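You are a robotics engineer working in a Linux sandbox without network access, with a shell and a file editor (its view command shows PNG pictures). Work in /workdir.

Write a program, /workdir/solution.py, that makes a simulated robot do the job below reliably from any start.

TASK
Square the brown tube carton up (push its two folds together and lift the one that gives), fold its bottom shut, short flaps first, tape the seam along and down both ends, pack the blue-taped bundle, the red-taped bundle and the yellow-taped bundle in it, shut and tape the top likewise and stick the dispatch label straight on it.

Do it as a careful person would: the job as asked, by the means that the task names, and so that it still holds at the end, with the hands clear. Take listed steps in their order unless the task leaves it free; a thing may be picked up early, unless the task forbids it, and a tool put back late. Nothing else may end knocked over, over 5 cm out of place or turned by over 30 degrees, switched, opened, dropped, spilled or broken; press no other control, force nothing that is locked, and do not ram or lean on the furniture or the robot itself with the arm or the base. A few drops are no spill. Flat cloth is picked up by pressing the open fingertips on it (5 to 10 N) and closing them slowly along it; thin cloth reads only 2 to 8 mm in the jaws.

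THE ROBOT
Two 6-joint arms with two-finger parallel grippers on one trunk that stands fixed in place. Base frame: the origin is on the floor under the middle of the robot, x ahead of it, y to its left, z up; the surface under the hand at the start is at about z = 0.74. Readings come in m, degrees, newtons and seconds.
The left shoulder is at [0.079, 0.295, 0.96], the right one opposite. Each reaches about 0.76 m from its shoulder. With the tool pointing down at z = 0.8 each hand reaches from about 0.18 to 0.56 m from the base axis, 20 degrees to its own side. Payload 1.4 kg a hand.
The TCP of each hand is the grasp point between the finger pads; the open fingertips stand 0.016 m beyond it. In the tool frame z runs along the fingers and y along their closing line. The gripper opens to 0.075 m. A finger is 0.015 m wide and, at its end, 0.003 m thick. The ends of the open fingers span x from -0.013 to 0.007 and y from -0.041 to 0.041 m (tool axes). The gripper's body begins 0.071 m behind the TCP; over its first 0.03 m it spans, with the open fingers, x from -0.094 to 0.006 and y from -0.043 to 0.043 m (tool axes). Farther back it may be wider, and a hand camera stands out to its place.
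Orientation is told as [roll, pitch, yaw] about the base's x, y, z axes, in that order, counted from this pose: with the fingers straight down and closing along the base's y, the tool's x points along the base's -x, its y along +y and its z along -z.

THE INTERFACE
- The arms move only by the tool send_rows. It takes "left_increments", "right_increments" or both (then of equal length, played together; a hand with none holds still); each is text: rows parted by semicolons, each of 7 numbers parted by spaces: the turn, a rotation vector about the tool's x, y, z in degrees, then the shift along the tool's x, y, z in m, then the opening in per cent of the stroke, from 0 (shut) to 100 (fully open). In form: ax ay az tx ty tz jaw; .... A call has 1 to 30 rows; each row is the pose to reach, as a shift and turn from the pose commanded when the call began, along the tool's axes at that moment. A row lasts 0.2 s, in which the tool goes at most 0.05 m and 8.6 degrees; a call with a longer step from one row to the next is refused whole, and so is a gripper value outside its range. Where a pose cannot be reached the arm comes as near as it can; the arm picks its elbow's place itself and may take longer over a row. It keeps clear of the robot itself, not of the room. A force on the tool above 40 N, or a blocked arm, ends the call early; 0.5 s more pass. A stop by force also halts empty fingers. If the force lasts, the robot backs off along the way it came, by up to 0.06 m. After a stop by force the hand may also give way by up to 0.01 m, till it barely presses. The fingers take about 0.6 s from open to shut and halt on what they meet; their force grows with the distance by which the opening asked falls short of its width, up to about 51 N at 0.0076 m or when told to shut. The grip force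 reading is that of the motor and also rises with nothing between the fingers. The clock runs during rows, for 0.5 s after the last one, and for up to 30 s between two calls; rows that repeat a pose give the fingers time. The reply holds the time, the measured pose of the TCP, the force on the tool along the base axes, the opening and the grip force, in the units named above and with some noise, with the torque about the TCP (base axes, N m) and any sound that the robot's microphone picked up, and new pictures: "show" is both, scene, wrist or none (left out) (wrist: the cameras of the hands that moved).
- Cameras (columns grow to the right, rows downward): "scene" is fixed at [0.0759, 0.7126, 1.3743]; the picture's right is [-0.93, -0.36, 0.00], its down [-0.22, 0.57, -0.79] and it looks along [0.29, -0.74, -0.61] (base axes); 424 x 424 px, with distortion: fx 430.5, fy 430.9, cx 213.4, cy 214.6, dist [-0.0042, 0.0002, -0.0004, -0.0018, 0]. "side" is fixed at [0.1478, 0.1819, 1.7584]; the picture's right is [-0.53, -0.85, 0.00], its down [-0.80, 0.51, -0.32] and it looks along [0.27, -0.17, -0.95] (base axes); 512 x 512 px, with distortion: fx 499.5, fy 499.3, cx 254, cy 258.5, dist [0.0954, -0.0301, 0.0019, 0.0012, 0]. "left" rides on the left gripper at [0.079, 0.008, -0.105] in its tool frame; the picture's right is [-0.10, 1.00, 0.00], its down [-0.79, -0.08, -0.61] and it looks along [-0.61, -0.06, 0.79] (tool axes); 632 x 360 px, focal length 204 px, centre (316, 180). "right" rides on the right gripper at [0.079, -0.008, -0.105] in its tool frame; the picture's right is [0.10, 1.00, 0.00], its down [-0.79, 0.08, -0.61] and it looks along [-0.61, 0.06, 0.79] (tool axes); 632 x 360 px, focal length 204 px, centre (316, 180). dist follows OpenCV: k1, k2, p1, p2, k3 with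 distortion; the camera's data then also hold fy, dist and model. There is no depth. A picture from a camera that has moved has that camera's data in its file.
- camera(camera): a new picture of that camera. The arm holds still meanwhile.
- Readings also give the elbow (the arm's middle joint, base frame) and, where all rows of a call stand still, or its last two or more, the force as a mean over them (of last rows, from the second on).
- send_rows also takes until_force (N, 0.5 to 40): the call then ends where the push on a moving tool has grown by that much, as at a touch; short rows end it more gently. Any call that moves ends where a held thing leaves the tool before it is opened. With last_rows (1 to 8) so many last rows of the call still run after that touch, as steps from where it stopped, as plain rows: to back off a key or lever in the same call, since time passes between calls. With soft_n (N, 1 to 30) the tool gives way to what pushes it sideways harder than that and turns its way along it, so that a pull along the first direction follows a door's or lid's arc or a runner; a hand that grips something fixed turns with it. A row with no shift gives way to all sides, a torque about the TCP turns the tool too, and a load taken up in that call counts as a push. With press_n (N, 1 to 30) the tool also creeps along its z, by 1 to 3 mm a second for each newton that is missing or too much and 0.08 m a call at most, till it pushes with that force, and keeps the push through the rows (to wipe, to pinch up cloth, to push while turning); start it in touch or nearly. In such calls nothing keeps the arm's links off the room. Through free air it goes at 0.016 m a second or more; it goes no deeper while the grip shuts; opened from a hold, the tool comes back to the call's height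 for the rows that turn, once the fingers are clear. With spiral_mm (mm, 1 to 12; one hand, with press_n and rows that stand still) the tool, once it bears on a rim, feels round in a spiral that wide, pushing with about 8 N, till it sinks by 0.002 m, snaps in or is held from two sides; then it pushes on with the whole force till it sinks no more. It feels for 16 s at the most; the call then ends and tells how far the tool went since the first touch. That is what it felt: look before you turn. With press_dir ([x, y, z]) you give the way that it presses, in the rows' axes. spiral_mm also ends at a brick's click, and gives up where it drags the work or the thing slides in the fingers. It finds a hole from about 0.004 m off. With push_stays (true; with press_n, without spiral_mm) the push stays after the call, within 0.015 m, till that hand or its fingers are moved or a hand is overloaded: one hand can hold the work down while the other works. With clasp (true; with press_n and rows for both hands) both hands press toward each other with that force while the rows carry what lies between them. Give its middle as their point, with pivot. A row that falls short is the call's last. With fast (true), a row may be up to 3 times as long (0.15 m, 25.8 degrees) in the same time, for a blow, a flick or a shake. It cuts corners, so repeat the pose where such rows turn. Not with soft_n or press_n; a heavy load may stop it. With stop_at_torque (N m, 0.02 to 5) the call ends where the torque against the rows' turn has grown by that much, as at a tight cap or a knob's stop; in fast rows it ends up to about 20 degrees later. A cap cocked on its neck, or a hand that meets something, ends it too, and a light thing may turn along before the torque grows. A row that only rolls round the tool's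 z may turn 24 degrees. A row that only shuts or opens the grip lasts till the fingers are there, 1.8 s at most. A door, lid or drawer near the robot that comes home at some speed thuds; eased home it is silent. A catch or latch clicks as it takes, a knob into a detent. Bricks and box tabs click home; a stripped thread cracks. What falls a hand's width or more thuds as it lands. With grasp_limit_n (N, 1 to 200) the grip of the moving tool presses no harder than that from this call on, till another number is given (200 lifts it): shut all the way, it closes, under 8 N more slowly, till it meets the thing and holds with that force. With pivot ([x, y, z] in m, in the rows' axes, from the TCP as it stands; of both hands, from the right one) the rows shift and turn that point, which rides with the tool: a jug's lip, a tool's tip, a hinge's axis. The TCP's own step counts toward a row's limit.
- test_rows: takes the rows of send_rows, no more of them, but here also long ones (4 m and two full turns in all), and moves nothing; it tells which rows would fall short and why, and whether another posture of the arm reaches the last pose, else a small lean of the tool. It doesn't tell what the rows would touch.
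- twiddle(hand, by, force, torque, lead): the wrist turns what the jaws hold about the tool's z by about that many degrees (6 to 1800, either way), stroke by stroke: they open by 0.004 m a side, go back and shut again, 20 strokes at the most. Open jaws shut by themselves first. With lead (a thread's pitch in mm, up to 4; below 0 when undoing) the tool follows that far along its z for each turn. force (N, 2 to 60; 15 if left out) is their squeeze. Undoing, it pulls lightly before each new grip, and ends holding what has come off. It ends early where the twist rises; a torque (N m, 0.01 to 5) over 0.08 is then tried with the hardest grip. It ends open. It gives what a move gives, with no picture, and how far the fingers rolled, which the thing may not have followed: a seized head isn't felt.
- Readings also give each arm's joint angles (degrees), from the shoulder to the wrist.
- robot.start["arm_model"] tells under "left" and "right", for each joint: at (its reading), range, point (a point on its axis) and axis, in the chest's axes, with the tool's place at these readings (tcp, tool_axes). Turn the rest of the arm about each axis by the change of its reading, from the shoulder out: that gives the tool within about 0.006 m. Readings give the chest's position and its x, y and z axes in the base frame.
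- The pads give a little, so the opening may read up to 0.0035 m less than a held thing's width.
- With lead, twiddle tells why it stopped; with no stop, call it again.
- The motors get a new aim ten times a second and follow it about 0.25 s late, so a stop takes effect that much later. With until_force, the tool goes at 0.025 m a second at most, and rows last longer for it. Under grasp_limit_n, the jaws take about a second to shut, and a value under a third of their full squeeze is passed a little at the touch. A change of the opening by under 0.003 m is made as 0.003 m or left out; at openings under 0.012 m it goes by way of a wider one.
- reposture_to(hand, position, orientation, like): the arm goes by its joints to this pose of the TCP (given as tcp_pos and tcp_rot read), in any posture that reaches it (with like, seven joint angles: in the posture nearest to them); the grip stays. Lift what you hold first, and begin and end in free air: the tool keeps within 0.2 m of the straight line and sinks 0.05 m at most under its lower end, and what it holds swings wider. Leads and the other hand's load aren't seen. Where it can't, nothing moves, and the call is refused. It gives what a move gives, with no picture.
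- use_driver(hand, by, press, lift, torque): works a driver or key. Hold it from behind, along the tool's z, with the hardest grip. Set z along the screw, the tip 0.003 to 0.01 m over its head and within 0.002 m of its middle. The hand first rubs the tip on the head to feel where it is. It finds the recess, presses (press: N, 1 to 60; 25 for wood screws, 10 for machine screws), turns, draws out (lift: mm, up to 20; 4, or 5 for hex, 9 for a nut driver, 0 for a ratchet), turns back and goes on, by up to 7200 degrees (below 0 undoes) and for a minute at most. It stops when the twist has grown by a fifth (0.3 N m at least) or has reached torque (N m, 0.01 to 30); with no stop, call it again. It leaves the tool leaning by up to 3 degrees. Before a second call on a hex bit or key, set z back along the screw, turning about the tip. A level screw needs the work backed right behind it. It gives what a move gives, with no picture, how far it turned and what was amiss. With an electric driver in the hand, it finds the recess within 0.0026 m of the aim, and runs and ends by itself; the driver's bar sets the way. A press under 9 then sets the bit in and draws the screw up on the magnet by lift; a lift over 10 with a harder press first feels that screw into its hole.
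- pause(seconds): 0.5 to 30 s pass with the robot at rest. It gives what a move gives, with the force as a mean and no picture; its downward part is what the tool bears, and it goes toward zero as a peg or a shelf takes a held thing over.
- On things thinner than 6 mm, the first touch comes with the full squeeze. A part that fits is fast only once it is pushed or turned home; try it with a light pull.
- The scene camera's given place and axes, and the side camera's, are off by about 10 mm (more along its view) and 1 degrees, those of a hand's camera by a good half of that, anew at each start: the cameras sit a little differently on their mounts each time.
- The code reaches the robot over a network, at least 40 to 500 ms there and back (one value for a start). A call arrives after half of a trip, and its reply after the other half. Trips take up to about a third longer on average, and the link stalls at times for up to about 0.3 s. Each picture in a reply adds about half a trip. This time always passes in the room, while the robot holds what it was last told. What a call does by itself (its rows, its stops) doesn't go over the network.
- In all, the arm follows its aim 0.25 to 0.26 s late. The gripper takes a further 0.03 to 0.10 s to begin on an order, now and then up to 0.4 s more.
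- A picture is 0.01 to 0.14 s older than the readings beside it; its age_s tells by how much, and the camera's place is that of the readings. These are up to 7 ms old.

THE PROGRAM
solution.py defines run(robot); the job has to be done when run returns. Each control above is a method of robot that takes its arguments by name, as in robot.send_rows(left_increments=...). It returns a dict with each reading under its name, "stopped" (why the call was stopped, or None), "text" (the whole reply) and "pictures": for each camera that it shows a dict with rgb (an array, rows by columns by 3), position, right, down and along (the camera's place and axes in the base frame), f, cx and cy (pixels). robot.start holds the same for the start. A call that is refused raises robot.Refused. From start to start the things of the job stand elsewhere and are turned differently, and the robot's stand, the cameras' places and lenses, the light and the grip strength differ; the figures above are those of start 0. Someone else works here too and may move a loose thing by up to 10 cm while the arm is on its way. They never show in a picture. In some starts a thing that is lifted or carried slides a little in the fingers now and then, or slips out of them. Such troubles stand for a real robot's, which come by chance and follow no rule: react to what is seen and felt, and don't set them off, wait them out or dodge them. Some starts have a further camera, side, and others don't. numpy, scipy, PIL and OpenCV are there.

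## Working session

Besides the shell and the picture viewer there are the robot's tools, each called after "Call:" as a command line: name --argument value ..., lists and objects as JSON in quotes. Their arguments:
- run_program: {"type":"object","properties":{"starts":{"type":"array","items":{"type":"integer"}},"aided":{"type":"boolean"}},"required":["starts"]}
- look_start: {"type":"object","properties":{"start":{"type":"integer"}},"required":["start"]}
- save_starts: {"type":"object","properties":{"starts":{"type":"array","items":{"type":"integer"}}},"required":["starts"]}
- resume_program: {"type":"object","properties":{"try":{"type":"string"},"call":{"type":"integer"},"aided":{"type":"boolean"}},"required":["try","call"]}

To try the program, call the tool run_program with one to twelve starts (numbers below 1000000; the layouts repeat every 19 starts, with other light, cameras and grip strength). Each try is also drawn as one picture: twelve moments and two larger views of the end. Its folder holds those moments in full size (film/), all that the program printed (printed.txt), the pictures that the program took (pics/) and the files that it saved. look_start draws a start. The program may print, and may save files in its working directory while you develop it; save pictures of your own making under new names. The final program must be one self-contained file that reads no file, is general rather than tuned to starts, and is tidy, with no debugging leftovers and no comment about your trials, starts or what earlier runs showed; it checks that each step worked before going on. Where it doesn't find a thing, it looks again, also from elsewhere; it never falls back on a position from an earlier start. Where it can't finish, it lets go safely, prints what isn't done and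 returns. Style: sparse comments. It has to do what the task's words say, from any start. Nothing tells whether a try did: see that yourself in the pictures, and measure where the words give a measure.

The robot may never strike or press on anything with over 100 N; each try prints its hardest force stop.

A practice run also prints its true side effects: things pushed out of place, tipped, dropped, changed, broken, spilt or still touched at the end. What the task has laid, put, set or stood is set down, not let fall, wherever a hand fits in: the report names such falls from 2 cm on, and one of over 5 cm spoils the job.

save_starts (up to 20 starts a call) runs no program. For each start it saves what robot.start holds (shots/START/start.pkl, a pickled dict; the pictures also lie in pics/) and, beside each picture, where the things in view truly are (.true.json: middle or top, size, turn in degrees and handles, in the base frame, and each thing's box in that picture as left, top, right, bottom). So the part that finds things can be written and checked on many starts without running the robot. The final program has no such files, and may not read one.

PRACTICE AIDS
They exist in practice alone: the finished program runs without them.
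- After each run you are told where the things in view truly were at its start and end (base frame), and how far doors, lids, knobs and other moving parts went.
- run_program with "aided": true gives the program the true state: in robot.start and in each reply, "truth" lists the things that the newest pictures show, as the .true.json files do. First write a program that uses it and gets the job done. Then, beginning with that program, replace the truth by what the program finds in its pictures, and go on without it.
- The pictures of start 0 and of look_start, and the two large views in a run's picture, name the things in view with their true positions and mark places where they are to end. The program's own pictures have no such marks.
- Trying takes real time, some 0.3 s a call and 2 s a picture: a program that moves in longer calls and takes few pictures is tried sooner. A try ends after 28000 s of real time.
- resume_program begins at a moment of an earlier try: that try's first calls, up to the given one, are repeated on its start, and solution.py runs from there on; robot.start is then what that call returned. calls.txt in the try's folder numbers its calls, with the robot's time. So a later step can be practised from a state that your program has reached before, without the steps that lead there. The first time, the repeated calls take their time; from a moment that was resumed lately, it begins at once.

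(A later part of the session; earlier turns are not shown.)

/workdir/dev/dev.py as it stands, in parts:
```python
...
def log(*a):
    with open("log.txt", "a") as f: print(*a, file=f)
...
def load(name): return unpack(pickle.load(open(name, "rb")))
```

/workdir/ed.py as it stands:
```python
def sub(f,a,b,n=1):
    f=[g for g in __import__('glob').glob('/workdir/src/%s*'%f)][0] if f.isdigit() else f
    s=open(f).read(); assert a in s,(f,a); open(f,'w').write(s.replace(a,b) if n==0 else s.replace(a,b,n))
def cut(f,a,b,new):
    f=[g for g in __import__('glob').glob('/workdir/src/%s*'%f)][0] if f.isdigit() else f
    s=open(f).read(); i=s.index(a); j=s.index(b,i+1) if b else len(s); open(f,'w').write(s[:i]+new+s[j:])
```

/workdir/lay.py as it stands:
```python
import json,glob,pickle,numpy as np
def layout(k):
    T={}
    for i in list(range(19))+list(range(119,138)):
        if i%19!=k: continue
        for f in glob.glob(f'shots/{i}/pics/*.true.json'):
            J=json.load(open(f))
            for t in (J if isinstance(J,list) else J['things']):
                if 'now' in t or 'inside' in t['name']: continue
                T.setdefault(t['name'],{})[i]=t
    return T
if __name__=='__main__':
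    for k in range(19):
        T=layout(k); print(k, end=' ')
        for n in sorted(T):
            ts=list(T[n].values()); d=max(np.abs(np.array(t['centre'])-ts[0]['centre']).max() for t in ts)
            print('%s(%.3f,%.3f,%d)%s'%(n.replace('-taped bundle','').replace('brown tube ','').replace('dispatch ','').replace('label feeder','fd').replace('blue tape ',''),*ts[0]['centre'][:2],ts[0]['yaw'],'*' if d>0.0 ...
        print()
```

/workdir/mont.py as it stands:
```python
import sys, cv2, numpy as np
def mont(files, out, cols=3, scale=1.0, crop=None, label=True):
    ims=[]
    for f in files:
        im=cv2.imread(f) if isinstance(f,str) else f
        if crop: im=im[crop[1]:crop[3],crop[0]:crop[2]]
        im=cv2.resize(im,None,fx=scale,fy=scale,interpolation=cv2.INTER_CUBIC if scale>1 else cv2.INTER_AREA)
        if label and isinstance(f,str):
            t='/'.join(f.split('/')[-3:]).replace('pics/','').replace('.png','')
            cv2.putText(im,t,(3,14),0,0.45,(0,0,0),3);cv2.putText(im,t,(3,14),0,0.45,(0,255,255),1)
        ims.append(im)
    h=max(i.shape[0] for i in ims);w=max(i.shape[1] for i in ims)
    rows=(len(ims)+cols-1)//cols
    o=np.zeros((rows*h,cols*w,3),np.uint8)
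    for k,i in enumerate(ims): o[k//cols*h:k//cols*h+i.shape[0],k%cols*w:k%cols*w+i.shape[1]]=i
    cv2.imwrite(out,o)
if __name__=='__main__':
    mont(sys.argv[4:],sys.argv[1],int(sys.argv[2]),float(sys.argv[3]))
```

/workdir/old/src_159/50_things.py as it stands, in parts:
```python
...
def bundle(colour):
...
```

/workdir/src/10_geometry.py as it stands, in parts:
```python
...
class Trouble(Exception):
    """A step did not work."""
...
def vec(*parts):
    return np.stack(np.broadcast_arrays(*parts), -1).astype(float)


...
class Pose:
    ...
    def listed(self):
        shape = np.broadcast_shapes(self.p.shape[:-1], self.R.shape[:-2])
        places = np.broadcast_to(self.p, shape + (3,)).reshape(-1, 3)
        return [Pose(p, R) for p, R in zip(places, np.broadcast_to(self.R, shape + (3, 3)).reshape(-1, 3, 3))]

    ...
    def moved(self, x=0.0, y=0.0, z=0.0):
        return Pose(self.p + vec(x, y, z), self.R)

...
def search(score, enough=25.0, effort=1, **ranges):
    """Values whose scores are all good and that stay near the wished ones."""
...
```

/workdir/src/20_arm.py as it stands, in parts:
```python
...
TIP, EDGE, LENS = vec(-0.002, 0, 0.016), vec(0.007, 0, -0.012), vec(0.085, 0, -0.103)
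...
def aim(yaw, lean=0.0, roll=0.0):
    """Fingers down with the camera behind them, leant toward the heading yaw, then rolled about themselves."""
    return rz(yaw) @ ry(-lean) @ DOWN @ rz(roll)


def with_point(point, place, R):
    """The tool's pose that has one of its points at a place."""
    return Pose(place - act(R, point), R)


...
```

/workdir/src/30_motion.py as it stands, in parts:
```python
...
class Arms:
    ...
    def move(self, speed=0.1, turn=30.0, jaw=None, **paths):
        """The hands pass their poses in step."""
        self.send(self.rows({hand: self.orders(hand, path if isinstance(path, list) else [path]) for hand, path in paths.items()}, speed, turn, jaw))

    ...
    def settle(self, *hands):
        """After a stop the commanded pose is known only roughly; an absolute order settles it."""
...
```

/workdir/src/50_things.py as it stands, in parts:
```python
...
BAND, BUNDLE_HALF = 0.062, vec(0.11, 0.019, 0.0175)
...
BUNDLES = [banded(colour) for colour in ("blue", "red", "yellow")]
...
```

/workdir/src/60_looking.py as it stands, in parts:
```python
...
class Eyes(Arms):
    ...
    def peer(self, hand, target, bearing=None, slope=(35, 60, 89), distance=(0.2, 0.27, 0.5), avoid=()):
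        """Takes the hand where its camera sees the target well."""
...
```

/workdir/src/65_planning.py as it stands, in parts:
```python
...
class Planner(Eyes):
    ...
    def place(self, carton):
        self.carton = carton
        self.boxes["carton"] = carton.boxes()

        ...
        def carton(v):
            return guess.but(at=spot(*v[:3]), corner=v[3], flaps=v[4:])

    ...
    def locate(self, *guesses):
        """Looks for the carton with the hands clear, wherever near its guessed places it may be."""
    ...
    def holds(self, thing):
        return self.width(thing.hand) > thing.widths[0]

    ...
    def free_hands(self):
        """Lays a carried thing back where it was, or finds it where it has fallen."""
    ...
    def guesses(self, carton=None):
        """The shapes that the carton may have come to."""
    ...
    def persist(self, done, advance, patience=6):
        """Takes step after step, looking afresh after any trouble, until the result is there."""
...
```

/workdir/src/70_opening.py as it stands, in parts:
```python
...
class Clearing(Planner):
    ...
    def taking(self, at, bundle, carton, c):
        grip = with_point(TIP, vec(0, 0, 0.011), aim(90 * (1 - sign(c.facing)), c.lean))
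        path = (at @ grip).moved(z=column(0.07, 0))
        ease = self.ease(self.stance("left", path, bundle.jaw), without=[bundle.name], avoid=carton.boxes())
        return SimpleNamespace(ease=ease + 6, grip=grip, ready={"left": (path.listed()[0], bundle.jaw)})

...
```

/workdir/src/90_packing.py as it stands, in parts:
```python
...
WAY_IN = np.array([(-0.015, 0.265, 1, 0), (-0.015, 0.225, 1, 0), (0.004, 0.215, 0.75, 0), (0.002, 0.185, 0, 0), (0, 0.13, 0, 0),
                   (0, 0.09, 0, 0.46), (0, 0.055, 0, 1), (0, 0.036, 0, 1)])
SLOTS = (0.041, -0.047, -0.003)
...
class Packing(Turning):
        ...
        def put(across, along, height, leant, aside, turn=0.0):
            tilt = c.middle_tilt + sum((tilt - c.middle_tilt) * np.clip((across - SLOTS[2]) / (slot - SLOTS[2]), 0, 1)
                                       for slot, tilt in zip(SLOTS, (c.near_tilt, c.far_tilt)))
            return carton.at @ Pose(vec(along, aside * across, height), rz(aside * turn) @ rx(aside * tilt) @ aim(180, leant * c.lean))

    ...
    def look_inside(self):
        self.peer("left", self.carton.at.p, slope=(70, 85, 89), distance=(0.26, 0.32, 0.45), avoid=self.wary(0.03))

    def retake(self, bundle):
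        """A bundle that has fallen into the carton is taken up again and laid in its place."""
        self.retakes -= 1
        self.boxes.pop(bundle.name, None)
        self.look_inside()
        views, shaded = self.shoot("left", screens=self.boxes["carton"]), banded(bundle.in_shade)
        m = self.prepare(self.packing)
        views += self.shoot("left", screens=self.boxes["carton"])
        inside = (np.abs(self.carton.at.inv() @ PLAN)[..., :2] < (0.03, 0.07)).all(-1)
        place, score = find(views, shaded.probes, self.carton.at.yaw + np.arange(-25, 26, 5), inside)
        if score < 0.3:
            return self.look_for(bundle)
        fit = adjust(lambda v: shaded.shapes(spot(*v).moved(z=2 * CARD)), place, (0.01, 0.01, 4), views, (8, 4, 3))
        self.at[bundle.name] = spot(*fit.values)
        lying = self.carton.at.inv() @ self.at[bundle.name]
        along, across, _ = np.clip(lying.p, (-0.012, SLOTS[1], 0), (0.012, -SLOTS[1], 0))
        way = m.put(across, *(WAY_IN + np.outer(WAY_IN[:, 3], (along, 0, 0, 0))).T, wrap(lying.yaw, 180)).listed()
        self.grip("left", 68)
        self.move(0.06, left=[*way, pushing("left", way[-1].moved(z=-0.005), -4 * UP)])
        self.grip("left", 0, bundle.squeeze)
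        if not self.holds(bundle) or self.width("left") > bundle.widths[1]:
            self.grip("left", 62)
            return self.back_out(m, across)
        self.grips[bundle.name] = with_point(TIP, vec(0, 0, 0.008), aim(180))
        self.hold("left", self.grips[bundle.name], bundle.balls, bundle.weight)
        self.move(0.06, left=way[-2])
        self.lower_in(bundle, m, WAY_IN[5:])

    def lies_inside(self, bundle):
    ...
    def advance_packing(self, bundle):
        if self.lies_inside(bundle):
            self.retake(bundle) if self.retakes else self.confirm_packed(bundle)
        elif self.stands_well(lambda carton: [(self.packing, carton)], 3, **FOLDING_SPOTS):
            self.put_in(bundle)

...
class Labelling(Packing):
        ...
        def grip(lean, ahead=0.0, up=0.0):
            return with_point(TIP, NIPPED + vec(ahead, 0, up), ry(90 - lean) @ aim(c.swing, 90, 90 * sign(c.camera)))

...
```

```bash
cd /workdir; grep -v ' plan ' runs/161_start199/log.txt | cut -c1-170 | head -70; cat runs/161_start199/printed.txt
```

```text
 444 == again(job,1)
 444 FREE_HANDS   t=846
 446     L[404 14 959.3] f[-0.7  0.   1. ] r5 w38.1 b(352 15 765 180) car(310 21 792 89) bb90 bt1 fb90 ft1 lb90 lt-2 lw90 rb90 rt1 lab(524 -435 815 -92) r(408 17 964 179)
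 449     L[400 592 756.4] f[-0.1  0.1 -2.2] r7 w38.1 gun(345 -601 769 5) fee(550 -436 777 -92) r(404 593 763 -111)
 450   SLID red bundle [ 2.  5. 13.] w38.1 -> [-5.  3. 12.] w34.7
 450     L[401 592 755.4] f[-0.   0.5 -4.2] r4 w34.7 r(405 594 759 -112)
 451     L[401 592 751.0] f[-0.1  0.2 -2.7] r3 w59.7 r(403 591 758 -112)
 452     L[397 588 805.0] f[ 0.3 -0.7  2.9] r4 w59.7 
 455   check red bundle True (0.401 0.590 -22.3) true(0.403 0.591 0.758 -112.0)
 461   locate None C(0.385 0.017 88.7) c91 f[2 4 1 1] share [0.89, 0.91, 0.76, 0.7, 0.61, 0.52, 0.51] n 345 true(0.310 0.021 0.792 89.0)
 461 PUT_IN red bundle  t=872
 466   check red bundle True (0.402 0.590 -22.4) true(0.403 0.591 0.758 -112.0)
 467     L[401 592 761.1] f[-0.1 -0.3 -0. ] r2 w59.7 y(414 679 758 -111)
 468     L[400 590 749.0] f[ 0.1 -0.1 -0.2] r2 w59.7 
 469     L[402 592 751.4] f[ 0.1 -0.2  0.8] r8 w59.7 
 470     L[402 590 750.4] f[ 0.1 -0.2  1.2] r2 w38.1 
 471     L[401 590 776.2] f[ 0.1 -0.5  1.4] r4 w38.1 r(403 592 783 -111)
 472   grip red bundle [-0.5  1.6 -0.1 -0.2 -2.6  0.3] share 0.81 n 68 est [0.402 0.59  0.783] true(0.403 0.592 0.783 -111.0) tilt 0
 476   inspect True C(0.384 0.020 89.2) c92 f[ 2  7 -1  2] share [0.94] n 361 true(0.310 0.021 0.792 89.0)
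 477   grip red bundle [ 0.4  0.8  1.6 -0.1  0.7  0.1] share 0.78 n 66 est [ 0.385 -0.003  0.997] true(0.387 -0.001 0.995 179.0) tilt 19
 478     L[436 15 784.0] f[ 0.5  0.2 -1.4] r3 w38.1 r(443 20 790 180)
 479     L[438 15 770.8] f[ 0.6  0.2 -2.1] r2 w38.1 r(444 19 777 180)
 480     L[432 17 759.8] f[ 1.1 -0.  -0.9] r5 w38.1 r(439 21 766 180)
 481     L[433 17 759.8] f[ 0.8 -0.  -0.7] r3 w46.1 r(445 21 765 180)
 482     L[384 16 972.4] f[-0.3  0.2  1.6] r7 w46.1 
 483   shows_inside True 
 483 PUT_IN yellow bundle  t=912
 484     L[383 16 974.1] f[ 0.1 -0.1  0.3] r3 w60.2 
 489   check yellow bundle True (0.412 0.677 157.7) true(0.414 0.679 0.758 -111.0)
 490     L[411 677 758.5] f[-0.3 -0.3  0.8] r2 w60.2 def(170 950 891 -100)
 491     L[410 676 748.0] f[ 0.3  0.1 -0.2] r2 w60.2 
 492     L[411 678 748.9] f[-0.2 -0.   1.2] r1 w60.2 
 493     L[412 678 752.5] f[0.2 0.  0.1] r11 w60.2 
   <494 send_rows> stopped in row 1 (left hand): the held thing left the tool; the commanded pose is now the measured one
 494     L[416 680 767.6] f[0. 0. 0.] r1 w0.0 y(416 682 758 -112)
 494  TROUBLE in put_in: a move was cut short (stopped in row 1 (left hand): the held
 494 FREE_HANDS   t=932
 496     L[415 680 815.6] f[0.1 0.2 0.1] r2 w0.0 
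 503   locate None C(0.385 0.017 88.7) c90 f[2 5 4 1] share [0.93, 0.93, 0.8, 0.74, 0.62, 0.56, 0.55] n 409 true(0.310 0.021 0.792 89.0)
 503 PUT_IN yellow bundle  t=943
 505     L[291 102 1034.0] f[0.  0.1 0.3] r1 w59.7 
 509   check yellow bundle True (0.414 0.680 157.4) true(0.416 0.682 0.758 -112.0)
 510     L[413 680 758.7] f[ 0.  -0.4  0.1] r3 w59.7 
 511     L[415 679 750.2] f[ 0.4  0.  -1.2] r1 w59.7 
 512     L[415 679 745.8] f[ 0.  -0.2  0.2] r3 w38.2 
 513     L[415 680 777.1] f[-0.6 -0.1  1. ] r8 w38.2 y(417 682 787 -112)
 514   grip yellow bundle [-1.  -0.4 -2.  -0.1 -2.5 -0. ] share 0.85 n 74 est [0.414 0.681 0.786] true(0.417 0.682 0.787 -112.0) tilt 1
 519   inspect True C(0.384 0.019 89.0) c91 f[1 7 3 2] share [0.9] n 336 true(0.310 0.021 0.792 89.0)
 520   grip yellow bundle [ 0.1  0.7 -1.3 -0.1 -0.5  0. ] share 0.80 n 68 est [ 0.383 -0.004  1.004] true(0.386 -0.001 1.003 0.0) tilt 21
 521     L[390 17 779.7] f[ 0.1  0.1 -1.6] r3 w38.2 y(396 20 789 0)
 522     L[389 17 766.9] f[ 0.1  0.1 -1.7] r5 w38.2 y(395 20 777 0)
 523     L[387 18 755.2] f[ 0.1 -0.   0.2] r1 w38.2 b(351 15 765 -180) y(394 22 765 0)
 524     L[388 18 756.1] f[ 0.1 -0.  -0.4] r1 w46.2 b(347 15 765 -180)
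 525     L[383 15 970.3] f[-0.4  0.3  2.4] r2 w46.2 
 526   shows_inside True 
 526 END t=990 cpu=7 MB=130
```

```bash
cd /workdir && grep -h 'TROUBLE' runs/{146,152,155,159}_start*/log.txt | sed 's/^ *[0-9]* *//' | cut -c1-75 | sed 's/row [0-9]*/row N/' | sort | uniq -c | sort -rn | head -30; cat > t5.py <<'E'
import glob,re,numpy as np
v=[]
for f in sorted(glob.glob('runs/15[259]_start*/log.txt')):
    for l in open(f):
        m=re.search(r'grip (\w+) bundle \[(.*?)\] share (\S+)',l)
        if m: v.append([float(x) for x in m[2].split()])
v=np.array(v); print(len(v), np.percentile(v[:,2],[0,2,10,50,90,98,100]))
E
python3 t5.py
```

```text
     20 TROUBLE in move: a move was cut short (out of reach)
     14 TROUBLE in locate: the carton cannot be made out
     12 TROUBLE in crease: a short flap has caught on a long one
      9 TROUBLE in stand_by: there is no room for the arms
      9 TROUBLE in crack: the fingertip has missed the flap's rim
      8 TROUBLE in trap: the flap is not in the fingers
      7 TROUBLE in lay_tape: the tape does not run along the seam and down both end
      6 TROUBLE in move: a move was cut short (stopped in row N (left hand): the he
      6 TROUBLE in move: a move was cut short (stopped in row N (left hand): the h
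      4 TROUBLE in stand: the carton is not where it was
      4 TROUBLE in move: a move was cut short (stopped in row N (left hand): the ar
      4 TROUBLE in move: a move was cut short (stopped in row N (left hand): the a
      4 TROUBLE in haul: the carton is not where it was
      3 TROUBLE in move: a move was cut short (stopped in row N (right hand): the h
      3 TROUBLE in crease: the carton is not where it was
      2 TROUBLE in tape: the carton leaves no room for the gun
      2 TROUBLE in take_label: a move was cut short (stopped in row N (left hand): 
      2 TROUBLE in stand: the flap is not in the fingers
      2 TROUBLE in free_hands: a move was cut short (out of reach)
      1 TROUBLE in stick: a move was cut short (stopped in row N (left hand): the h
      1 TROUBLE in spread: the flap is not in the fingers
      1 TROUBLE in spread: the carton is not where it was
      1 TROUBLE in roll_in: the carton is not where it was
      1 TROUBLE in put_in: a move was cut short (stopped in row N (left hand): the 
      1 TROUBLE in move: a move was cut short (stopped in row N (right hand): the f
      1 TROUBLE in lay_tape: the tape does not take
      1 TROUBLE in check_grip: the tape gun has slid in the fingers
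      1 TROUBLE in check_grip: the blue bundle has slid in the fingers
312 [-6.6   -3.8   -2.39  -0.4    1.8    2.778  4.1  ]
```

```bash
cd /workdir && cat > e1.py <<'E'
from ed import *
sub('70','with_point(TIP, vec(0, 0, 0.011), aim(90','with_point(TIP, vec(0, 0, 0.009), aim(90',0)
sub('90','(0, 0.036, 0, 1)','(0, 0.035, 0, 1)')
sub('90','way[-1].moved(z=-0.005), -4','way[-1].moved(z=-0.004), -4')
sub('90','vec(0, 0, 0.008), aim(180))','vec(0, 0, 0.009), aim(180))')
E
python3 e1.py; cat > exp/again.py <<'E'
def again(job, k):
    job.settle("left")
    if job.holds(BUNDLES[k]): job.grip("left", 75); job.grip("left", 0)
    job.free_hands(); job.locate(*job.guesses())
    job.packed = dict(zip([b.name for b in BUNDLES[:k]], SLOTS))
    lower = type(job).lower_in; dropped = set()
    def lower_in(self, bundle, m, way, slid=Pose()):
        if bundle.colour == "yellow" and not dropped:
            dropped.add(1); self.move(0.06, left=(m.put(0.01, *way[:5].T) @ slid).listed()); self.grip("left", 75); self.grip("left", 0); raise Trouble("test drop")
        return lower(self, bundle, m, way, slid)
    type(job).lower_in = lower_in
    for b in BUNDLES[k:]:
        job.retakes = 3
        job.persist(lambda: b.name in job.packed, lambda: job.advance_packing(b), 8)
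E
EXP=exp/again.py python3 go.py 'again(job,1)' 159_start199 444
```

```text
(no output)
```

Call:
resume_program --try "159_start199" --call 444 --aided true

```text
start 199: the program ran to its end; ended at 1047 s after 121 calls; force stops 0; side effects: tc bundle2 was dropped, not set down; yellow-taped bundle was let fall 9 cm into its place; picture: runs/162_start199/film.png
truly, at the start (base frame, m): brown tube carton middle [0.253, -0.202, 0.742], turned -90.0 degrees; blue-taped bundle middle [0.388, -0.02, 0.758], turned -97.0 degrees; brown tube carton inside top [0.208, -0.202, 0.823], turned -90.0 degrees; red-taped bundle middle [0.38, 0.065, 0.758], turned -90.0 degrees; yellow-taped bundle middle [0.444, 0.207, 0.758], turned 140.0 degrees; dispatch label middle [0.524, -0.435, 0.815], turned -92.0 degrees; brown tube carton back wall middle [0.252, -0.362, 0.751], turned to 178.0 degrees (shut 90.0, open 0.0); brown tube carton back top flap middle [0.343, -0.362, 0.751], turned to 0.0 degrees (shut 90.0, open 0.0); brown tube carton front top flap middle [0.344, -0.203, 0.742], turned to 0.0 degrees (shut 90.0, open 0.0); brown tube carton left wall middle [0.253, -0.162, 0.748], turned to 2.0 degrees (shut 90.0, open 0.0); brown tube carton back bottom flap middle [0.161, -0.362, 0.751], turned to 0.0 degrees (shut 90.0, open 0.0); brown tube carton left top flap middle [0.34, -0.162, 0.748], turned to 0.0 degrees (shut 90.0, open 0.0); brown tube carton front bottom flap middle [0.161, -0.202, 0.742], turned to 0.0 degrees (shut 90.0, open 0.0); brown tube carton left bottom flap middle [0.165, -0.162, 0.748], turned to 0.0 degrees (shut 90.0, open 0.0); label feeder middle [0.55, -0.436, 0.777], turned -92.0 degrees; blue tape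 gun middle [0.343, -0.598, 0.769], turned 5.0 degrees
truly, at the end (base frame, m): brown tube carton middle [0.31, 0.021, 0.792], turned 89.0 degrees; blue-taped bundle middle [0.347, 0.015, 0.765], turned -179.0 degrees; brown tube carton inside top [0.391, 0.02, 0.748], turned 89.0 degrees; red-taped bundle middle [0.443, 0.023, 0.765], turned -180.0 degrees; yellow-taped bundle middle [0.395, 0.023, 0.765], turned -2.0 degrees; dispatch label middle [0.524, -0.435, 0.815], turned -92.0 degrees; brown tube carton front top flap middle [0.31, 0.021, 0.884], turned to 1.0 degrees (shut 90.0, open 0.0); brown tube carton back top flap middle [0.473, 0.019, 0.884], turned to 1.1 degrees (shut 90.0, open 0.0); brown tube carton right top flap middle [0.393, 0.141, 0.88], turned to 0.6 degrees (shut 90.0, open 0.0); brown tube carton left top flap middle [0.39, -0.103, 0.88], turned to -1.4 degrees (shut 90.0, open 0.0); brown tube carton back wall middle [0.473, 0.019, 0.792], turned to 90.1 degrees (shut 90.0, open 0.0); brown tube carton right wall middle [0.393, 0.142, 0.792], turned to 89.9 degrees (shut 90.0, open 0.0); brown tube carton left wall middle [0.39, -0.102, 0.792], turned to 89.9 degrees (shut 90.0, open 0.0); brown tube carton front bottom flap middle [0.35, 0.02, 0.742], turned to 90.0 degrees (shut 90.0, open 0.0); brown tube carton back bottom flap middle [0.433, 0.02, 0.742], turned to 90.0 degrees (shut 90.0, open 0.0); brown tube carton right bottom flap middle [0.392, 0.101, 0.745], turned to 89.7 degrees (shut 90.0, open 0.0)
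truly, parts that move: brown tube carton back wall turns from 90 (shut) to 0 (open) degrees: 178 at the start, 90.1 to 178 on the way, 90.1 at the end; brown tube carton back top flap turns from 90 (shut) to 0 (open) degrees: 0 at the start, 0 to 1.1 on the way, 1.1 at the end; brown tube carton front top flap turns from 90 (shut) to 0 (open) degrees: 0 at the start, 0 to 1 on the way, 1 at the end; brown tube carton left wall turns from 90 (shut) to 0 (open) degrees: 2 at the start, 2 to 89.9 on the way, 89.9 at the end; brown tube carton back bottom flap turns from 90 (shut) to 0 (open) degrees: 0 at the start, 0 to 90.1 on the way, 90 at the end; brown tube carton left top flap turns from 90 (shut) to 0 (open) degrees: 0 at the start, -1.5 to 0 on the way, -1.4 at the end; brown tube carton front bottom flap turns from 90 (shut) to 0 (open) degrees: 0 at the start, 0 to 90.1 on the way, 90 at the end; brown tube carton left bottom flap turns from 90 (shut) to 0 (open) degrees: 0 at the start, 0 to 89.8 on the way, 89.7 at the end
```

```bash
cd /workdir; grep -v ' plan ' runs/162_start199/log.txt | cut -c1-170 | head -80; cat runs/162_start199/printed.txt
```

```text
 444 == again(job,1)
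 446     L[432 13 773.2] f[ 0.4  0.1 -2.4] r1 w56.1 b(352 15 765 180) car(310 21 792 89) bb90 bt1 fb90 ft1 lb90 lt-2 lw90 rb90 rt1 lab(524 -435 815 -92) r(440 19 765 180)
 447   SLID red bundle [ 4.  5. 26.] w56.1 -> [ 6. -1. 34.] w0.0
 447     L[438 11 782.4] f[-0.1  0.2 -3.9] r0 w0.0 r(444 19 765 180)
 447 FREE_HANDS   t=849
 449     L[416 10 896.6] f[-0.7 -0.1  1.5] r1 w0.0 
 461   locate None C(0.386 0.018 88.8) c91 f[2 3 4 3] share [0.89, 0.89, 0.79, 0.75, 0.65, 0.6, 0.58] n 409 true(0.310 0.021 0.792 89.0)
 461 RETAKE red bundle  t=862
 468   inspect True C(0.385 0.019 88.8) c91 f[2 7 3 2] share [0.9] n 350 true(0.310 0.021 0.792 89.0)
 470     L[385 -6 987.7] f[0.  0.1 0.1] r2 w51.3 gun(345 -601 769 5) y(414 679 758 -111)
 471     L[431 14 748.6] f[ 0.2  0.1 -3.1] r4 w51.5 
 472     L[431 14 746.8] f[-0.5  0.2 -2.2] r3 w37.1 r(436 19 765 179)
 473     L[438 15 781.0] f[-0.3  0.   0.3] r3 w37.1 r(440 18 798 179)
 474     L[438 16 785.0] f[ 0.9  0.2 -2.2] r4 w37.1 r(440 19 802 179)
 475     L[437 15 770.2] f[ 1.1  0.1 -2.6] r1 w37.1 r(440 19 787 179)
 476     L[430 20 748.9] f[0.  0.  2.2] r5 w37.1 r(433 23 766 179)
 477     L[432 19 750.6] f[0.2 0.1 1.7] r1 w46.9 
 478     L[384 13 969.8] f[-0.5  0.4  2.3] r10 w46.9 
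 479   shows_inside True 
 479 PUT_IN yellow bundle  t=900
 480     L[383 13 970.2] f[-0.1  0.3  1.8] r1 w60.0 
 485   check yellow bundle True (0.412 0.678 157.7) true(0.414 0.679 0.758 -111.0)
 486     L[411 678 759.1] f[ 0.5 -0.2 -1.2] r5 w60.0 def(170 950 891 -100) fee(550 -436 777 -92)
 487     L[411 679 748.8] f[ 0.4 -0.1 -1.2] r2 w60.0 
 488     L[411 678 748.9] f[ 0.4 -0.1 -1. ] r2 w38.1 
 489     L[414 678 779.0] f[-0.6 -0.2  0.7] r6 w38.1 y(416 679 786 -111)
 490   grip yellow bundle [ 1.8 -0.1  3.6 -0.  -1.4  0. ] share 0.84 n 71 est [0.415 0.677 0.784] true(0.416 0.679 0.786 -111.0) tilt 1
 495   inspect True C(0.384 0.020 89.0) c92 f[1 7 2 2] share [0.92] n 345 true(0.310 0.021 0.792 89.0)
 496   grip yellow bundle [-0.6  1.  -0.3 -0.1 -0.4  0.2] share 0.82 n 69 est [ 0.383 -0.     0.994] true(0.386 0.003 0.995 0.0) tilt 20
 497     L[384 18 856.4] f[-0.1  0.  -1.2] r3 w38.1 y(389 24 862 0)
   <498 send_rows> heard: thud
 498     L[384 18 861.3] f[ 0.1  0.  -3.1] r1 w56.1 b(349 15 765 -179) y(390 24 765 0)
 499   SLID yellow bundle [-0. -2.  9.] w38.1 -> [  2.   3. 113.] w0.0
 499     L[385 19 862.2] f[ 0.2 -0.1 -3.9] r1 w0.0 
 499  TROUBLE in put_in: test drop
 499 FREE_HANDS   t=940
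 512   locate None C(0.387 0.017 88.8) c90 f[2 2 4 4] share [0.92, 0.92, 0.82, 0.76, 0.67, 0.62, 0.61] n 415 true(0.310 0.021 0.792 89.0)
 512 RETAKE yellow bundle  t=950
 519   inspect True C(0.385 0.019 88.8) c91 f[1 7 3 2] share [0.89] n 347 true(0.310 0.021 0.792 89.0)
 521     L[385 -5 988.6] f[-0.1  0.2  0.4] r7 w51.2 
 522     L[404 13 778.5] f[  3.7  -0.6 -13.9] r16 w51.2 
 523     L[385 20 775.2] f[  5.7  -0.9 -15.7] r15 w0.0 
 524     L[404 13 778.5] f[  3.1  -0.8 -14. ] r15 w46.6 
 525     L[384 13 969.9] f[-0.3  0.2  1.7] r9 w46.6 
 525 RETAKE yellow bundle  t=982
 528     L[335 12 1004.2] f[-0.1 -0.1  0.2] r1 w0.0 
 532   inspect True C(0.385 0.020 89.0) c91 f[1 8 2 2] share [0.89] n 347 true(0.310 0.021 0.792 89.0)
 534     L[384 -2 988.9] f[-0.2  0.   0.3] r3 w51.0 
 535     L[389 18 770.8] f[  1.3  -0.5 -12. ] r12 w50.8 
 536     L[384 17 760.1] f[ 0.9 -0.1 -7.8] r9 w36.4 
   <537 send_rows> stopped in row 5 (left hand): the held thing left the tool; the commanded pose is now the measured one
 537   SLID yellow bundle [ 6.  1. 39.] w0.0 -> [ 6.  1. 39.] w0.0
 537     L[390 16 787.9] f[ 0. -0. -4.] r1 w0.0 y(393 24 765 0)
 537  TROUBLE in move: a move was cut short (stopped in row 5 (left hand): the held
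 537 FREE_HANDS   t=1002
 539     L[384 17 889.0] f[ 0.1 -0.3  0.5] r1 w0.0 
 551   locate None C(0.386 0.017 88.9) c90 f[1 3 3 4] share [0.95, 0.96, 0.85, 0.81, 0.73, 0.63, 0.62] n 423 true(0.310 0.021 0.792 89.0)
 551 RETAKE yellow bundle  t=1015
 558   inspect True C(0.385 0.020 88.8) c91 f[1 7 2 2] share [0.9] n 348 true(0.310 0.021 0.792 89.0)
 560     L[385 -6 988.8] f[ 0.   0.  -0.2] r2 w51.2 
 561     L[400 15 776.5] f[  3.7  -0.7 -14.6] r15 w51.0 
 562     L[389 20 774.2] f[  4.4  -0.9 -14.9] r14 w0.0 r(439 23 765 180) y(401 23 765 0)
 563     L[389 16 769.9] f[  4.4  -0.4 -13.8] r6 w47.1 y(389 23 766 0)
 564     L[386 15 969.4] f[-0.5  0.3  2.3] r3 w46.9 r(443 23 765 -180) y(395 23 765 -2)
 565   shows_inside True 
 565 END t=1046 cpu=7 MB=133
```

```bash
cd /workdir && cat > t5.py <<'E'
from dry import *
for c in (479,525,537,565):
    d=load('runs/162_start199/ck_%d.pkl'%c); print(c, {k:np.round([*v.p[:2],v.yaw],3).tolist() for k,v in d['at'].items() if 'bundle' in k}, np.round(d['carton'].at.p,3))
E
./py t5.py; ls runs/162_start199/pics | grep png | tr '\n' ' '
```

```text
479 {'blue bundle': [0.347, 0.018, 88.968], 'red bundle': [0.432, 0.019, 88.812], 'yellow bundle': [0.412, 0.677, 157.646]} [0.385 0.019 0.74 ]
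525 {'blue bundle': [0.347, 0.018, 88.968], 'red bundle': [0.432, 0.019, 88.812], 'yellow bundle': [0.402, 0.017, 74.085]} [0.385 0.019 0.74 ]
537 {'blue bundle': [0.347, 0.018, 88.968], 'red bundle': [0.432, 0.019, 88.812], 'yellow bundle': [0.387, 0.02, 89.6]} [0.385 0.02  0.74 ]
565 {'blue bundle': [0.347, 0.018, 88.968], 'red bundle': [0.432, 0.019, 88.812], 'yellow bundle': [0.399, 0.018, 78.64]} [0.385 0.02  0.74 ]
504_left.png 505_scene.png 506_side.png 508_left.png 510_right.png 511_scene.png 512_side.png 514_left.png 517_left.png 518_scene.png 519_side.png 520_left.png 530_left.png 534_left.png 535_scene.png 536_side.png 541_left.png 544_left.png 545_scene.png 546_side.png 547_left.png 555_left.png 556_scene.png 557_side.png 559_left.png 561_right.png 562_scene.png 563_side.png 565_left.png 568_left.png 569_scene.png 570_side.png 571_left.png 578_left.png 581_left.png 582_scene.png 583_side.png 584_left.png 594_left.png 595_scene.png 596_side.png 598_left.png 600_right.png 601_scene.png 602_side.png 604_left.png 607_left.png 608_scene.png 609_side.png 610_left.png 616_left.png 
```

```bash
cd /workdir && P=runs/162_start199/pics; python3 mont.py v/a.png 2 1 $P/565_left.png $P/571_left.png $P/578_left.png $P/604_left.png
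```

```text
(no output)
```

View /workdir/v/a.png

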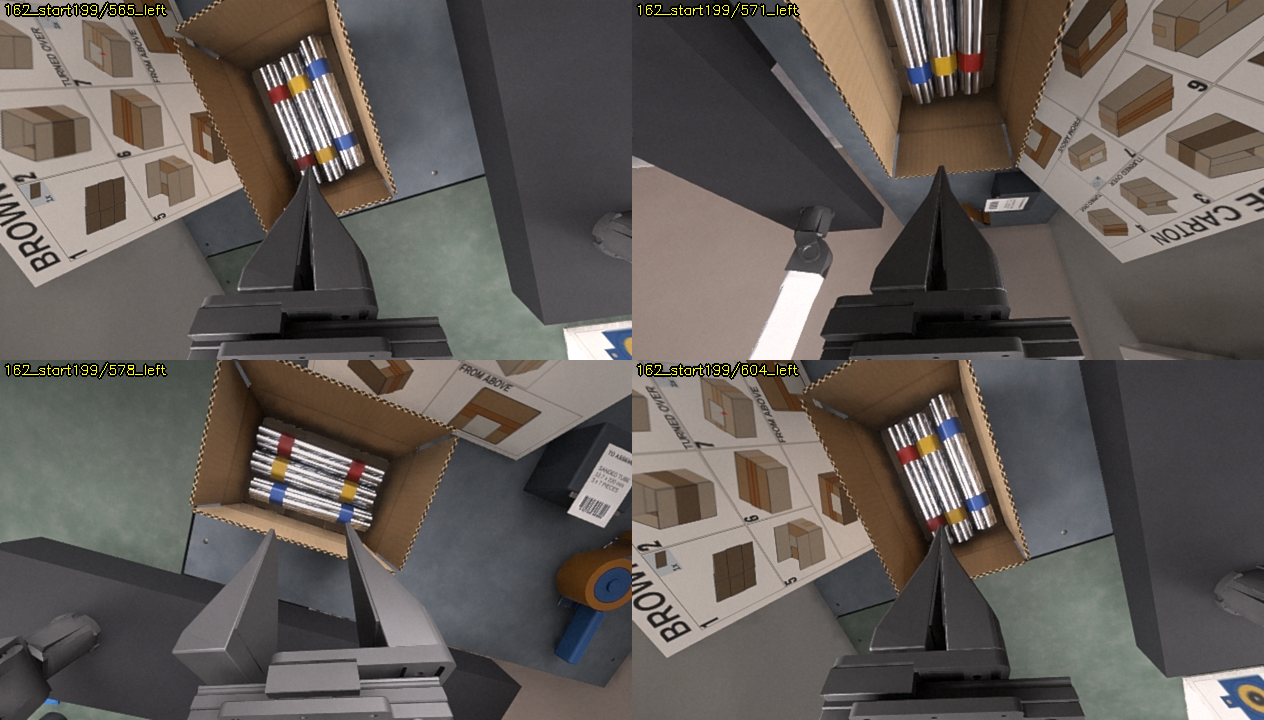

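```bash
cd /workdir && cat > e1.py <<'E'
from ed import *
sub('90','''        self.peer("left", self.carton.at.p, slope=(70, 85, 89)''','''        self.peer("left", self.carton.at @ vec(BAND, 0, 0), slope=(70, 85, 89)''')
sub('90','''        self.grip("left", 68)
''','''        self.grip("left", 66)
''')
sub('90','''        self.grip("left", 0, bundle.squeeze)
        if not self.holds(bundle) or''','''        for jaw in (45, 64, 45, 64, 0):
            self.grip("left", jaw, bundle.squeeze)
        if not self.holds(bundle) or''')
sub('90','''        """A bundle that has fallen into the carton is taken up again and laid in its place."""''','''        """A bundle that has fallen into the carton is taken up again and laid in its place. The jaws work their way down between its neighbours."""''')
E
python3 e1.py; EXP=exp/again.py python3 go.py 'again(job,1)' 159_start199 444
```

```text
(no output)
```

Call:
resume_program --try "159_start199" --call 444 --aided true

```text
start 199: the program ran to its end; ended at 1000 s after 94 calls; force stops 0; side effects: tc bundle2 was dropped, not set down; yellow-taped bundle was let fall 10 cm into its place; picture: runs/163_start199/film.png
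truly, at the start (base frame, m): brown tube carton middle [0.253, -0.202, 0.742], turned -90.0 degrees; blue-taped bundle middle [0.388, -0.02, 0.758], turned -97.0 degrees; brown tube carton inside top [0.208, -0.202, 0.823], turned -90.0 degrees; red-taped bundle middle [0.38, 0.065, 0.758], turned -90.0 degrees; yellow-taped bundle middle [0.444, 0.207, 0.758], turned 140.0 degrees; dispatch label middle [0.524, -0.435, 0.815], turned -92.0 degrees; brown tube carton back wall middle [0.252, -0.362, 0.751], turned to 178.0 degrees (shut 90.0, open 0.0); brown tube carton back top flap middle [0.343, -0.362, 0.751], turned to 0.0 degrees (shut 90.0, open 0.0); brown tube carton front top flap middle [0.344, -0.203, 0.742], turned to 0.0 degrees (shut 90.0, open 0.0); brown tube carton left wall middle [0.253, -0.162, 0.748], turned to 2.0 degrees (shut 90.0, open 0.0); brown tube carton back bottom flap middle [0.161, -0.362, 0.751], turned to 0.0 degrees (shut 90.0, open 0.0); brown tube carton left top flap middle [0.34, -0.162, 0.748], turned to 0.0 degrees (shut 90.0, open 0.0); brown tube carton front bottom flap middle [0.161, -0.202, 0.742], turned to 0.0 degrees (shut 90.0, open 0.0); brown tube carton left bottom flap middle [0.165, -0.162, 0.748], turned to 0.0 degrees (shut 90.0, open 0.0); label feeder middle [0.55, -0.436, 0.777], turned -92.0 degrees; blue tape gun middle [0.343, -0.598, 0.769], turned 5.0 degrees
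truly, at the end (base frame, m): brown tube carton middle [0.31, 0.021, 0.792], turned 89.0 degrees; blue-taped bundle middle [0.341, 0.016, 0.765], turned -179.0 degrees; brown tube carton inside top [0.391, 0.02, 0.748], turned 89.0 degrees; red-taped bundle middle [0.44, 0.022, 0.765], turned 179.0 degrees; yellow-taped bundle middle [0.391, 0.024, 0.765], turned 0.0 degrees; dispatch label middle [0.524, -0.435, 0.815], turned -92.0 degrees; brown tube carton front top flap middle [0.31, 0.021, 0.884], turned to 1.0 degrees (shut 90.0, open 0.0); brown tube carton back top flap middle [0.472, 0.019, 0.884], turned to 1.1 degrees (shut 90.0, open 0.0); brown tube carton right top flap middle [0.392, 0.141, 0.88], turned to 0.6 degrees (shut 90.0, open 0.0); brown tube carton left top flap middle [0.39, -0.103, 0.88], turned to -1.4 degrees (shut 90.0, open 0.0); brown tube carton back wall middle [0.473, 0.019, 0.792], turned to 90.1 degrees (shut 90.0, open 0.0); brown tube carton right wall middle [0.393, 0.142, 0.792], turned to 89.9 degrees (shut 90.0, open 0.0); brown tube carton left wall middle [0.39, -0.102, 0.792], turned to 89.9 degrees (shut 90.0, open 0.0); brown tube carton front bottom flap middle [0.35, 0.02, 0.742], turned to 90.0 degrees (shut 90.0, open 0.0); brown tube carton back bottom flap middle [0.433, 0.02, 0.742], turned to 90.0 degrees (shut 90.0, open 0.0); brown tube carton right bottom flap middle [0.392, 0.101, 0.745], turned to 89.7 degrees (shut 90.0, open 0.0)
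truly, parts that move: brown tube carton back wall turns from 90 (shut) to 0 (open) degrees: 178 at the start, 90.1 to 178 on the way, 90.1 at the end; brown tube carton back top flap turns from 90 (shut) to 0 (open) degrees: 0 at the start, 0 to 1.1 on the way, 1.1 at the end; brown tube carton front top flap turns from 90 (shut) to 0 (open) degrees: 0 at the start, 0 to 1 on the way, 1 at the end; brown tube carton left wall turns from 90 (shut) to 0 (open) degrees: 2 at the start, 2 to 89.9 on the way, 89.9 at the end; brown tube carton back bottom flap turns from 90 (shut) to 0 (open) degrees: 0 at the start, 0 to 90.1 on the way, 90 at the end; brown tube carton left top flap turns from 90 (shut) to 0 (open) degrees: 0 at the start, -1.5 to 0 on the way, -1.4 at the end; brown tube carton front bottom flap turns from 90 (shut) to 0 (open) degrees: 0 at the start, 0 to 90.1 on the way, 90 at the end; brown tube carton left bottom flap turns from 90 (shut) to 0 (open) degrees: 0 at the start, 0 to 89.8 on the way, 89.7 at the end
```

```bash
cd /workdir; grep -v ' plan ' runs/163_start199/log.txt | cut -c1-170 | head -80; cat runs/163_start199/printed.txt
```

```text
 444 == again(job,1)
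 446     L[432 13 773.2] f[ 0.4  0.1 -2.4] r1 w56.1 b(352 15 765 180) car(310 21 792 89) bb90 bt1 fb90 ft1 lb90 lt-2 lw90 rb90 rt1 lab(524 -435 815 -92) r(440 19 765 180)
 447   SLID red bundle [ 4.  5. 26.] w56.1 -> [ 6. -0. 33.] w0.0
 447     L[438 11 780.9] f[-0.1  0.1 -3.9] r0 w0.0 r(443 19 765 180)
 447 FREE_HANDS   t=849
 449     L[415 10 897.1] f[-0.7 -0.1  1.7] r2 w0.0 
 461   locate None C(0.386 0.017 88.9) c91 f[ 2  3 -2  4] share [0.91, 0.95, 0.84, 0.77, 0.66, 0.58, 0.56] n 381 true(0.310 0.021 0.792 89.0)
 461 RETAKE red bundle  t=862
 468   inspect True C(0.385 0.021 88.9) c92 f[ 2  7 -1  2] share [0.94] n 371 true(0.310 0.021 0.792 89.0)
 470     L[386 -5 986.2] f[-0.2  0.1  0.7] r9 w49.5 gun(345 -601 769 5) y(414 679 758 -111)
 471     L[431 15 748.3] f[-0.3  0.2 -2.5] r3 w49.5 
 472     L[431 15 747.4] f[-0.4  0.2 -2.2] r2 w37.1 r(436 19 765 179)
 473     L[429 17 744.7] f[-0.2  0.  -1.9] r2 w47.9 
 474     L[430 16 744.8] f[-0.5  0.  -2. ] r2 w36.9 
 475     L[430 17 745.0] f[-0.3 -0.1 -2.4] r1 w47.9 
 476     L[429 16 743.7] f[-0.   0.1 -1.9] r2 w36.7 r(432 19 765 -180)
 477     L[439 15 782.7] f[-0.2  0.1 -0.2] r7 w36.7 r(440 16 802 -180)
 478     L[439 16 782.1] f[ 0.5  0.1 -1.8] r3 w36.7 r(441 18 803 179)
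 479     L[439 17 768.2] f[ 0.4 -0.  -1.8] r2 w36.7 r(440 18 789 179)
 480     L[429 22 748.1] f[-0.3 -0.1  2.9] r5 w36.7 r(431 22 769 179)
 481     L[429 21 748.1] f[-0.2 -0.   2.9] r1 w46.7 r(431 22 765 179)
 482     L[384 15 970.2] f[-0.3  0.4  2. ] r1 w46.7 
 483   shows_inside True 
 483 PUT_IN yellow bundle  t=906
 484     L[384 15 971.1] f[-0.1  0.2  1.4] r2 w59.8 
 489   check yellow bundle True (0.412 0.677 157.7) true(0.414 0.679 0.758 -111.0)
 490     L[412 677 758.6] f[ 0.3 -0.  -1.1] r2 w59.8 def(170 950 891 -100) fee(550 -436 777 -92)
 491     L[411 678 749.1] f[ 0.4 -0.1 -0.9] r7 w59.8 
 492     L[411 677 745.4] f[ 0.1 -0.  -0.2] r3 w38.2 
 493     L[412 678 775.0] f[-0.2 -0.1  0.2] r4 w38.2 y(414 679 786 -111)
 494   grip yellow bundle [ 2.1  0.4 -0.2 -0.1 -1.8  0.1] share 0.85 n 74 est [0.414 0.677 0.784] true(0.414 0.679 0.786 -111.0) tilt 0
 499   inspect True C(0.384 0.020 89.0) c92 f[ 1  8 -2  2] share [0.94] n 355 true(0.310 0.021 0.792 89.0)
 500   grip yellow bundle [-0.8  0.9  0.3 -0.  -0.2  0.1] share 0.80 n 70 est [0.382 0.001 1.001] true(0.385 0.004 1.001 0.0) tilt 21
 501     L[384 18 856.2] f[-0.2  0.1 -0.9] r3 w38.2 y(389 23 866 0)
   <502 send_rows> heard: thud
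 502     L[384 19 857.8] f[ 0.1  0.1 -2.3] r1 w56.3 b(349 15 765 180) y(389 23 765 0)
 503   SLID yellow bundle [-1. -2.  5.] w38.2 -> [  3.   2. 111.] w0.0
 503     L[385 18 859.6] f[-0.2  0.1 -2.4] r2 w0.0 
 503  TROUBLE in put_in: test drop
 503 FREE_HANDS   t=945
 516   locate None C(0.386 0.016 88.9) c91 f[ 2  3 -2  4] share [0.94, 0.94, 0.83, 0.77, 0.65, 0.56, 0.55] n 379 true(0.310 0.021 0.792 89.0)
 516 RETAKE yellow bundle  t=955
 523   inspect True C(0.385 0.020 88.9) c92 f[ 2  7 -1  3] share [0.93] n 368 true(0.310 0.021 0.792 89.0)
 525     L[385 -5 987.4] f[-0.2  0.2  0.9] r3 w49.5 
 526     L[386 18 764.9] f[ 0.7  0.  -8.3] r8 w49.0 r(436 22 765 179)
 527     L[384 18 756.4] f[ 0.4  0.2 -5.9] r5 w38.1 
 528     L[384 19 749.8] f[-0.4  0.1 -3.3] r2 w47.9 b(343 15 765 -179) r(440 22 765 179)
 529     L[383 19 748.2] f[-0.4  0.1 -2.4] r3 w38.2 
 530     L[383 20 747.6] f[-0.6  0.1 -2. ] r2 w48.1 
 531     L[382 20 746.4] f[-0.7 -0.  -1.3] r3 w38.2 
 532     L[386 21 780.7] f[-0.4  0.1  1.6] r4 w38.2 y(390 22 798 0)
 533     L[390 18 781.5] f[ 0.4  0.  -2.4] r3 w38.2 y(396 22 799 0)
 534     L[390 18 768.0] f[ 0.3  0.1 -2.3] r2 w38.2 y(395 21 786 0)
 535     L[385 20 750.0] f[ 0.  -0.   1.6] r7 w38.2 y(392 23 767 0)
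 536     L[385 20 749.2] f[-0.1 -0.   2.1] r1 w46.2 
 537     L[383 15 970.9] f[ 0.  -0.   0.9] r8 w46.2 
 538   shows_inside True 
 538 END t=999 cpu=6 MB=130
```

```bash
cd /workdir && cat > e1.py <<'E'
from ed import *
sub('90','''        self.move(0.06, left=way[-2])
        self.lower_in(bundle, m, WAY_IN[5:])
''','''        self.move(0.06, left=way[::-1])
        self.lower_in(bundle, m, WAY_IN)
''')
E
python3 e1.py; EXP=exp/again.py python3 go.py 'again(job,1)' 159_start199 444
```

```text
(no output)
```

Call:
resume_program --try "159_start199" --call 444 --aided true

```text
start 199: the program ran to its end; ended at 1010 s after 94 calls; force stops 0; side effects: tc bundle2 was dropped, not set down; yellow-taped bundle was let fall 10 cm into its place; picture: runs/164_start199/film.png
truly, at the start (base frame, m): brown tube carton middle [0.253, -0.202, 0.742], turned -90.0 degrees; blue-taped bundle middle [0.388, -0.02, 0.758], turned -97.0 degrees; brown tube carton inside top [0.208, -0.202, 0.823], turned -90.0 degrees; red-taped bundle middle [0.38, 0.065, 0.758], turned -90.0 degrees; yellow-taped bundle middle [0.444, 0.207, 0.758], turned 140.0 degrees; dispatch label middle [0.524, -0.435, 0.815], turned -92.0 degrees; brown tube carton back wall middle [0.252, -0.362, 0.751], turned to 178.0 degrees (shut 90.0, open 0.0); brown tube carton back top flap middle [0.343, -0.362, 0.751], turned to 0.0 degrees (shut 90.0, open 0.0); brown tube carton front top flap middle [0.344, -0.203, 0.742], turned to 0.0 degrees (shut 90.0, open 0.0); brown tube carton left wall middle [0.253, -0.162, 0.748], turned to 2.0 degrees (shut 90.0, open 0.0); brown tube carton back bottom flap middle [0.161, -0.362, 0.751], turned to 0.0 degrees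 (shut 90.0, open 0.0); brown tube carton left top flap middle [0.34, -0.162, 0.748], turned to 0.0 degrees (shut 90.0, open 0.0); brown tube carton front bottom flap middle [0.161, -0.202, 0.742], turned to 0.0 degrees (shut 90.0, open 0.0); brown tube carton left bottom flap middle [0.165, -0.162, 0.748], turned to 0.0 degrees (shut 90.0, open 0.0); label feeder middle [0.55, -0.436, 0.777], turned -92.0 degrees; blue tape gun middle [0.343, -0.598, 0.769], turned 5.0 degrees
truly, at the end (base frame, m): brown tube carton middle [0.309, 0.021, 0.792], turned 89.0 degrees; blue-taped bundle middle [0.338, 0.015, 0.765], turned 176.0 degrees; brown tube carton inside top [0.391, 0.02, 0.748], turned 89.0 degrees; red-taped bundle middle [0.44, 0.024, 0.765], turned -174.0 degrees; yellow-taped bundle middle [0.39, 0.023, 0.765], turned 0.0 degrees; dispatch label middle [0.524, -0.435, 0.815], turned -92.0 degrees; brown tube carton front top flap middle [0.31, 0.021, 0.884], turned to 1.0 degrees (shut 90.0, open 0.0); brown tube carton back top flap middle [0.472, 0.019, 0.884], turned to 1.1 degrees (shut 90.0, open 0.0); brown tube carton right top flap middle [0.392, 0.141, 0.88], turned to 0.6 degrees (shut 90.0, open 0.0); brown tube carton left top flap middle [0.39, -0.103, 0.88], turned to -1.5 degrees (shut 90.0, open 0.0); brown tube carton back wall middle [0.473, 0.019, 0.792], turned to 90.1 degrees (shut 90.0, open 0.0); brown tube carton right wall middle [0.393, 0.142, 0.792], turned to 89.9 degrees (shut 90.0, open 0.0); brown tube carton left wall middle [0.39, -0.102, 0.792], turned to 89.9 degrees (shut 90.0, open 0.0); brown tube carton front bottom flap middle [0.35, 0.02, 0.742], turned to 90.0 degrees (shut 90.0, open 0.0); brown tube carton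 back bottom flap middle [0.432, 0.02, 0.742], turned to 90.0 degrees (shut 90.0, open 0.0); brown tube carton right bottom flap middle [0.392, 0.101, 0.745], turned to 89.7 degrees (shut 90.0, open 0.0)
truly, parts that move: brown tube carton back wall turns from 90 (shut) to 0 (open) degrees: 178 at the start, 90.1 to 178 on the way, 90.1 at the end; brown tube carton back top flap turns from 90 (shut) to 0 (open) degrees: 0 at the start, 0 to 1.1 on the way, 1.1 at the end; brown tube carton front top flap turns from 90 (shut) to 0 (open) degrees: 0 at the start, 0 to 1 on the way, 1 at the end; brown tube carton left wall turns from 90 (shut) to 0 (open) degrees: 2 at the start, 2 to 89.9 on the way, 89.9 at the end; brown tube carton back bottom flap turns from 90 (shut) to 0 (open) degrees: 0 at the start, 0 to 90.1 on the way, 90 at the end; brown tube carton left top flap turns from 90 (shut) to 0 (open) degrees: 0 at the start, -1.5 to 0 on the way, -1.5 at the end; brown tube carton front bottom flap turns from 90 (shut) to 0 (open) degrees: 0 at the start, 0 to 90.1 on the way, 90 at the end; brown tube carton left bottom flap turns from 90 (shut) to 0 (open) degrees: 0 at the start, 0 to 89.8 on the way, 89.7 at the end
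```

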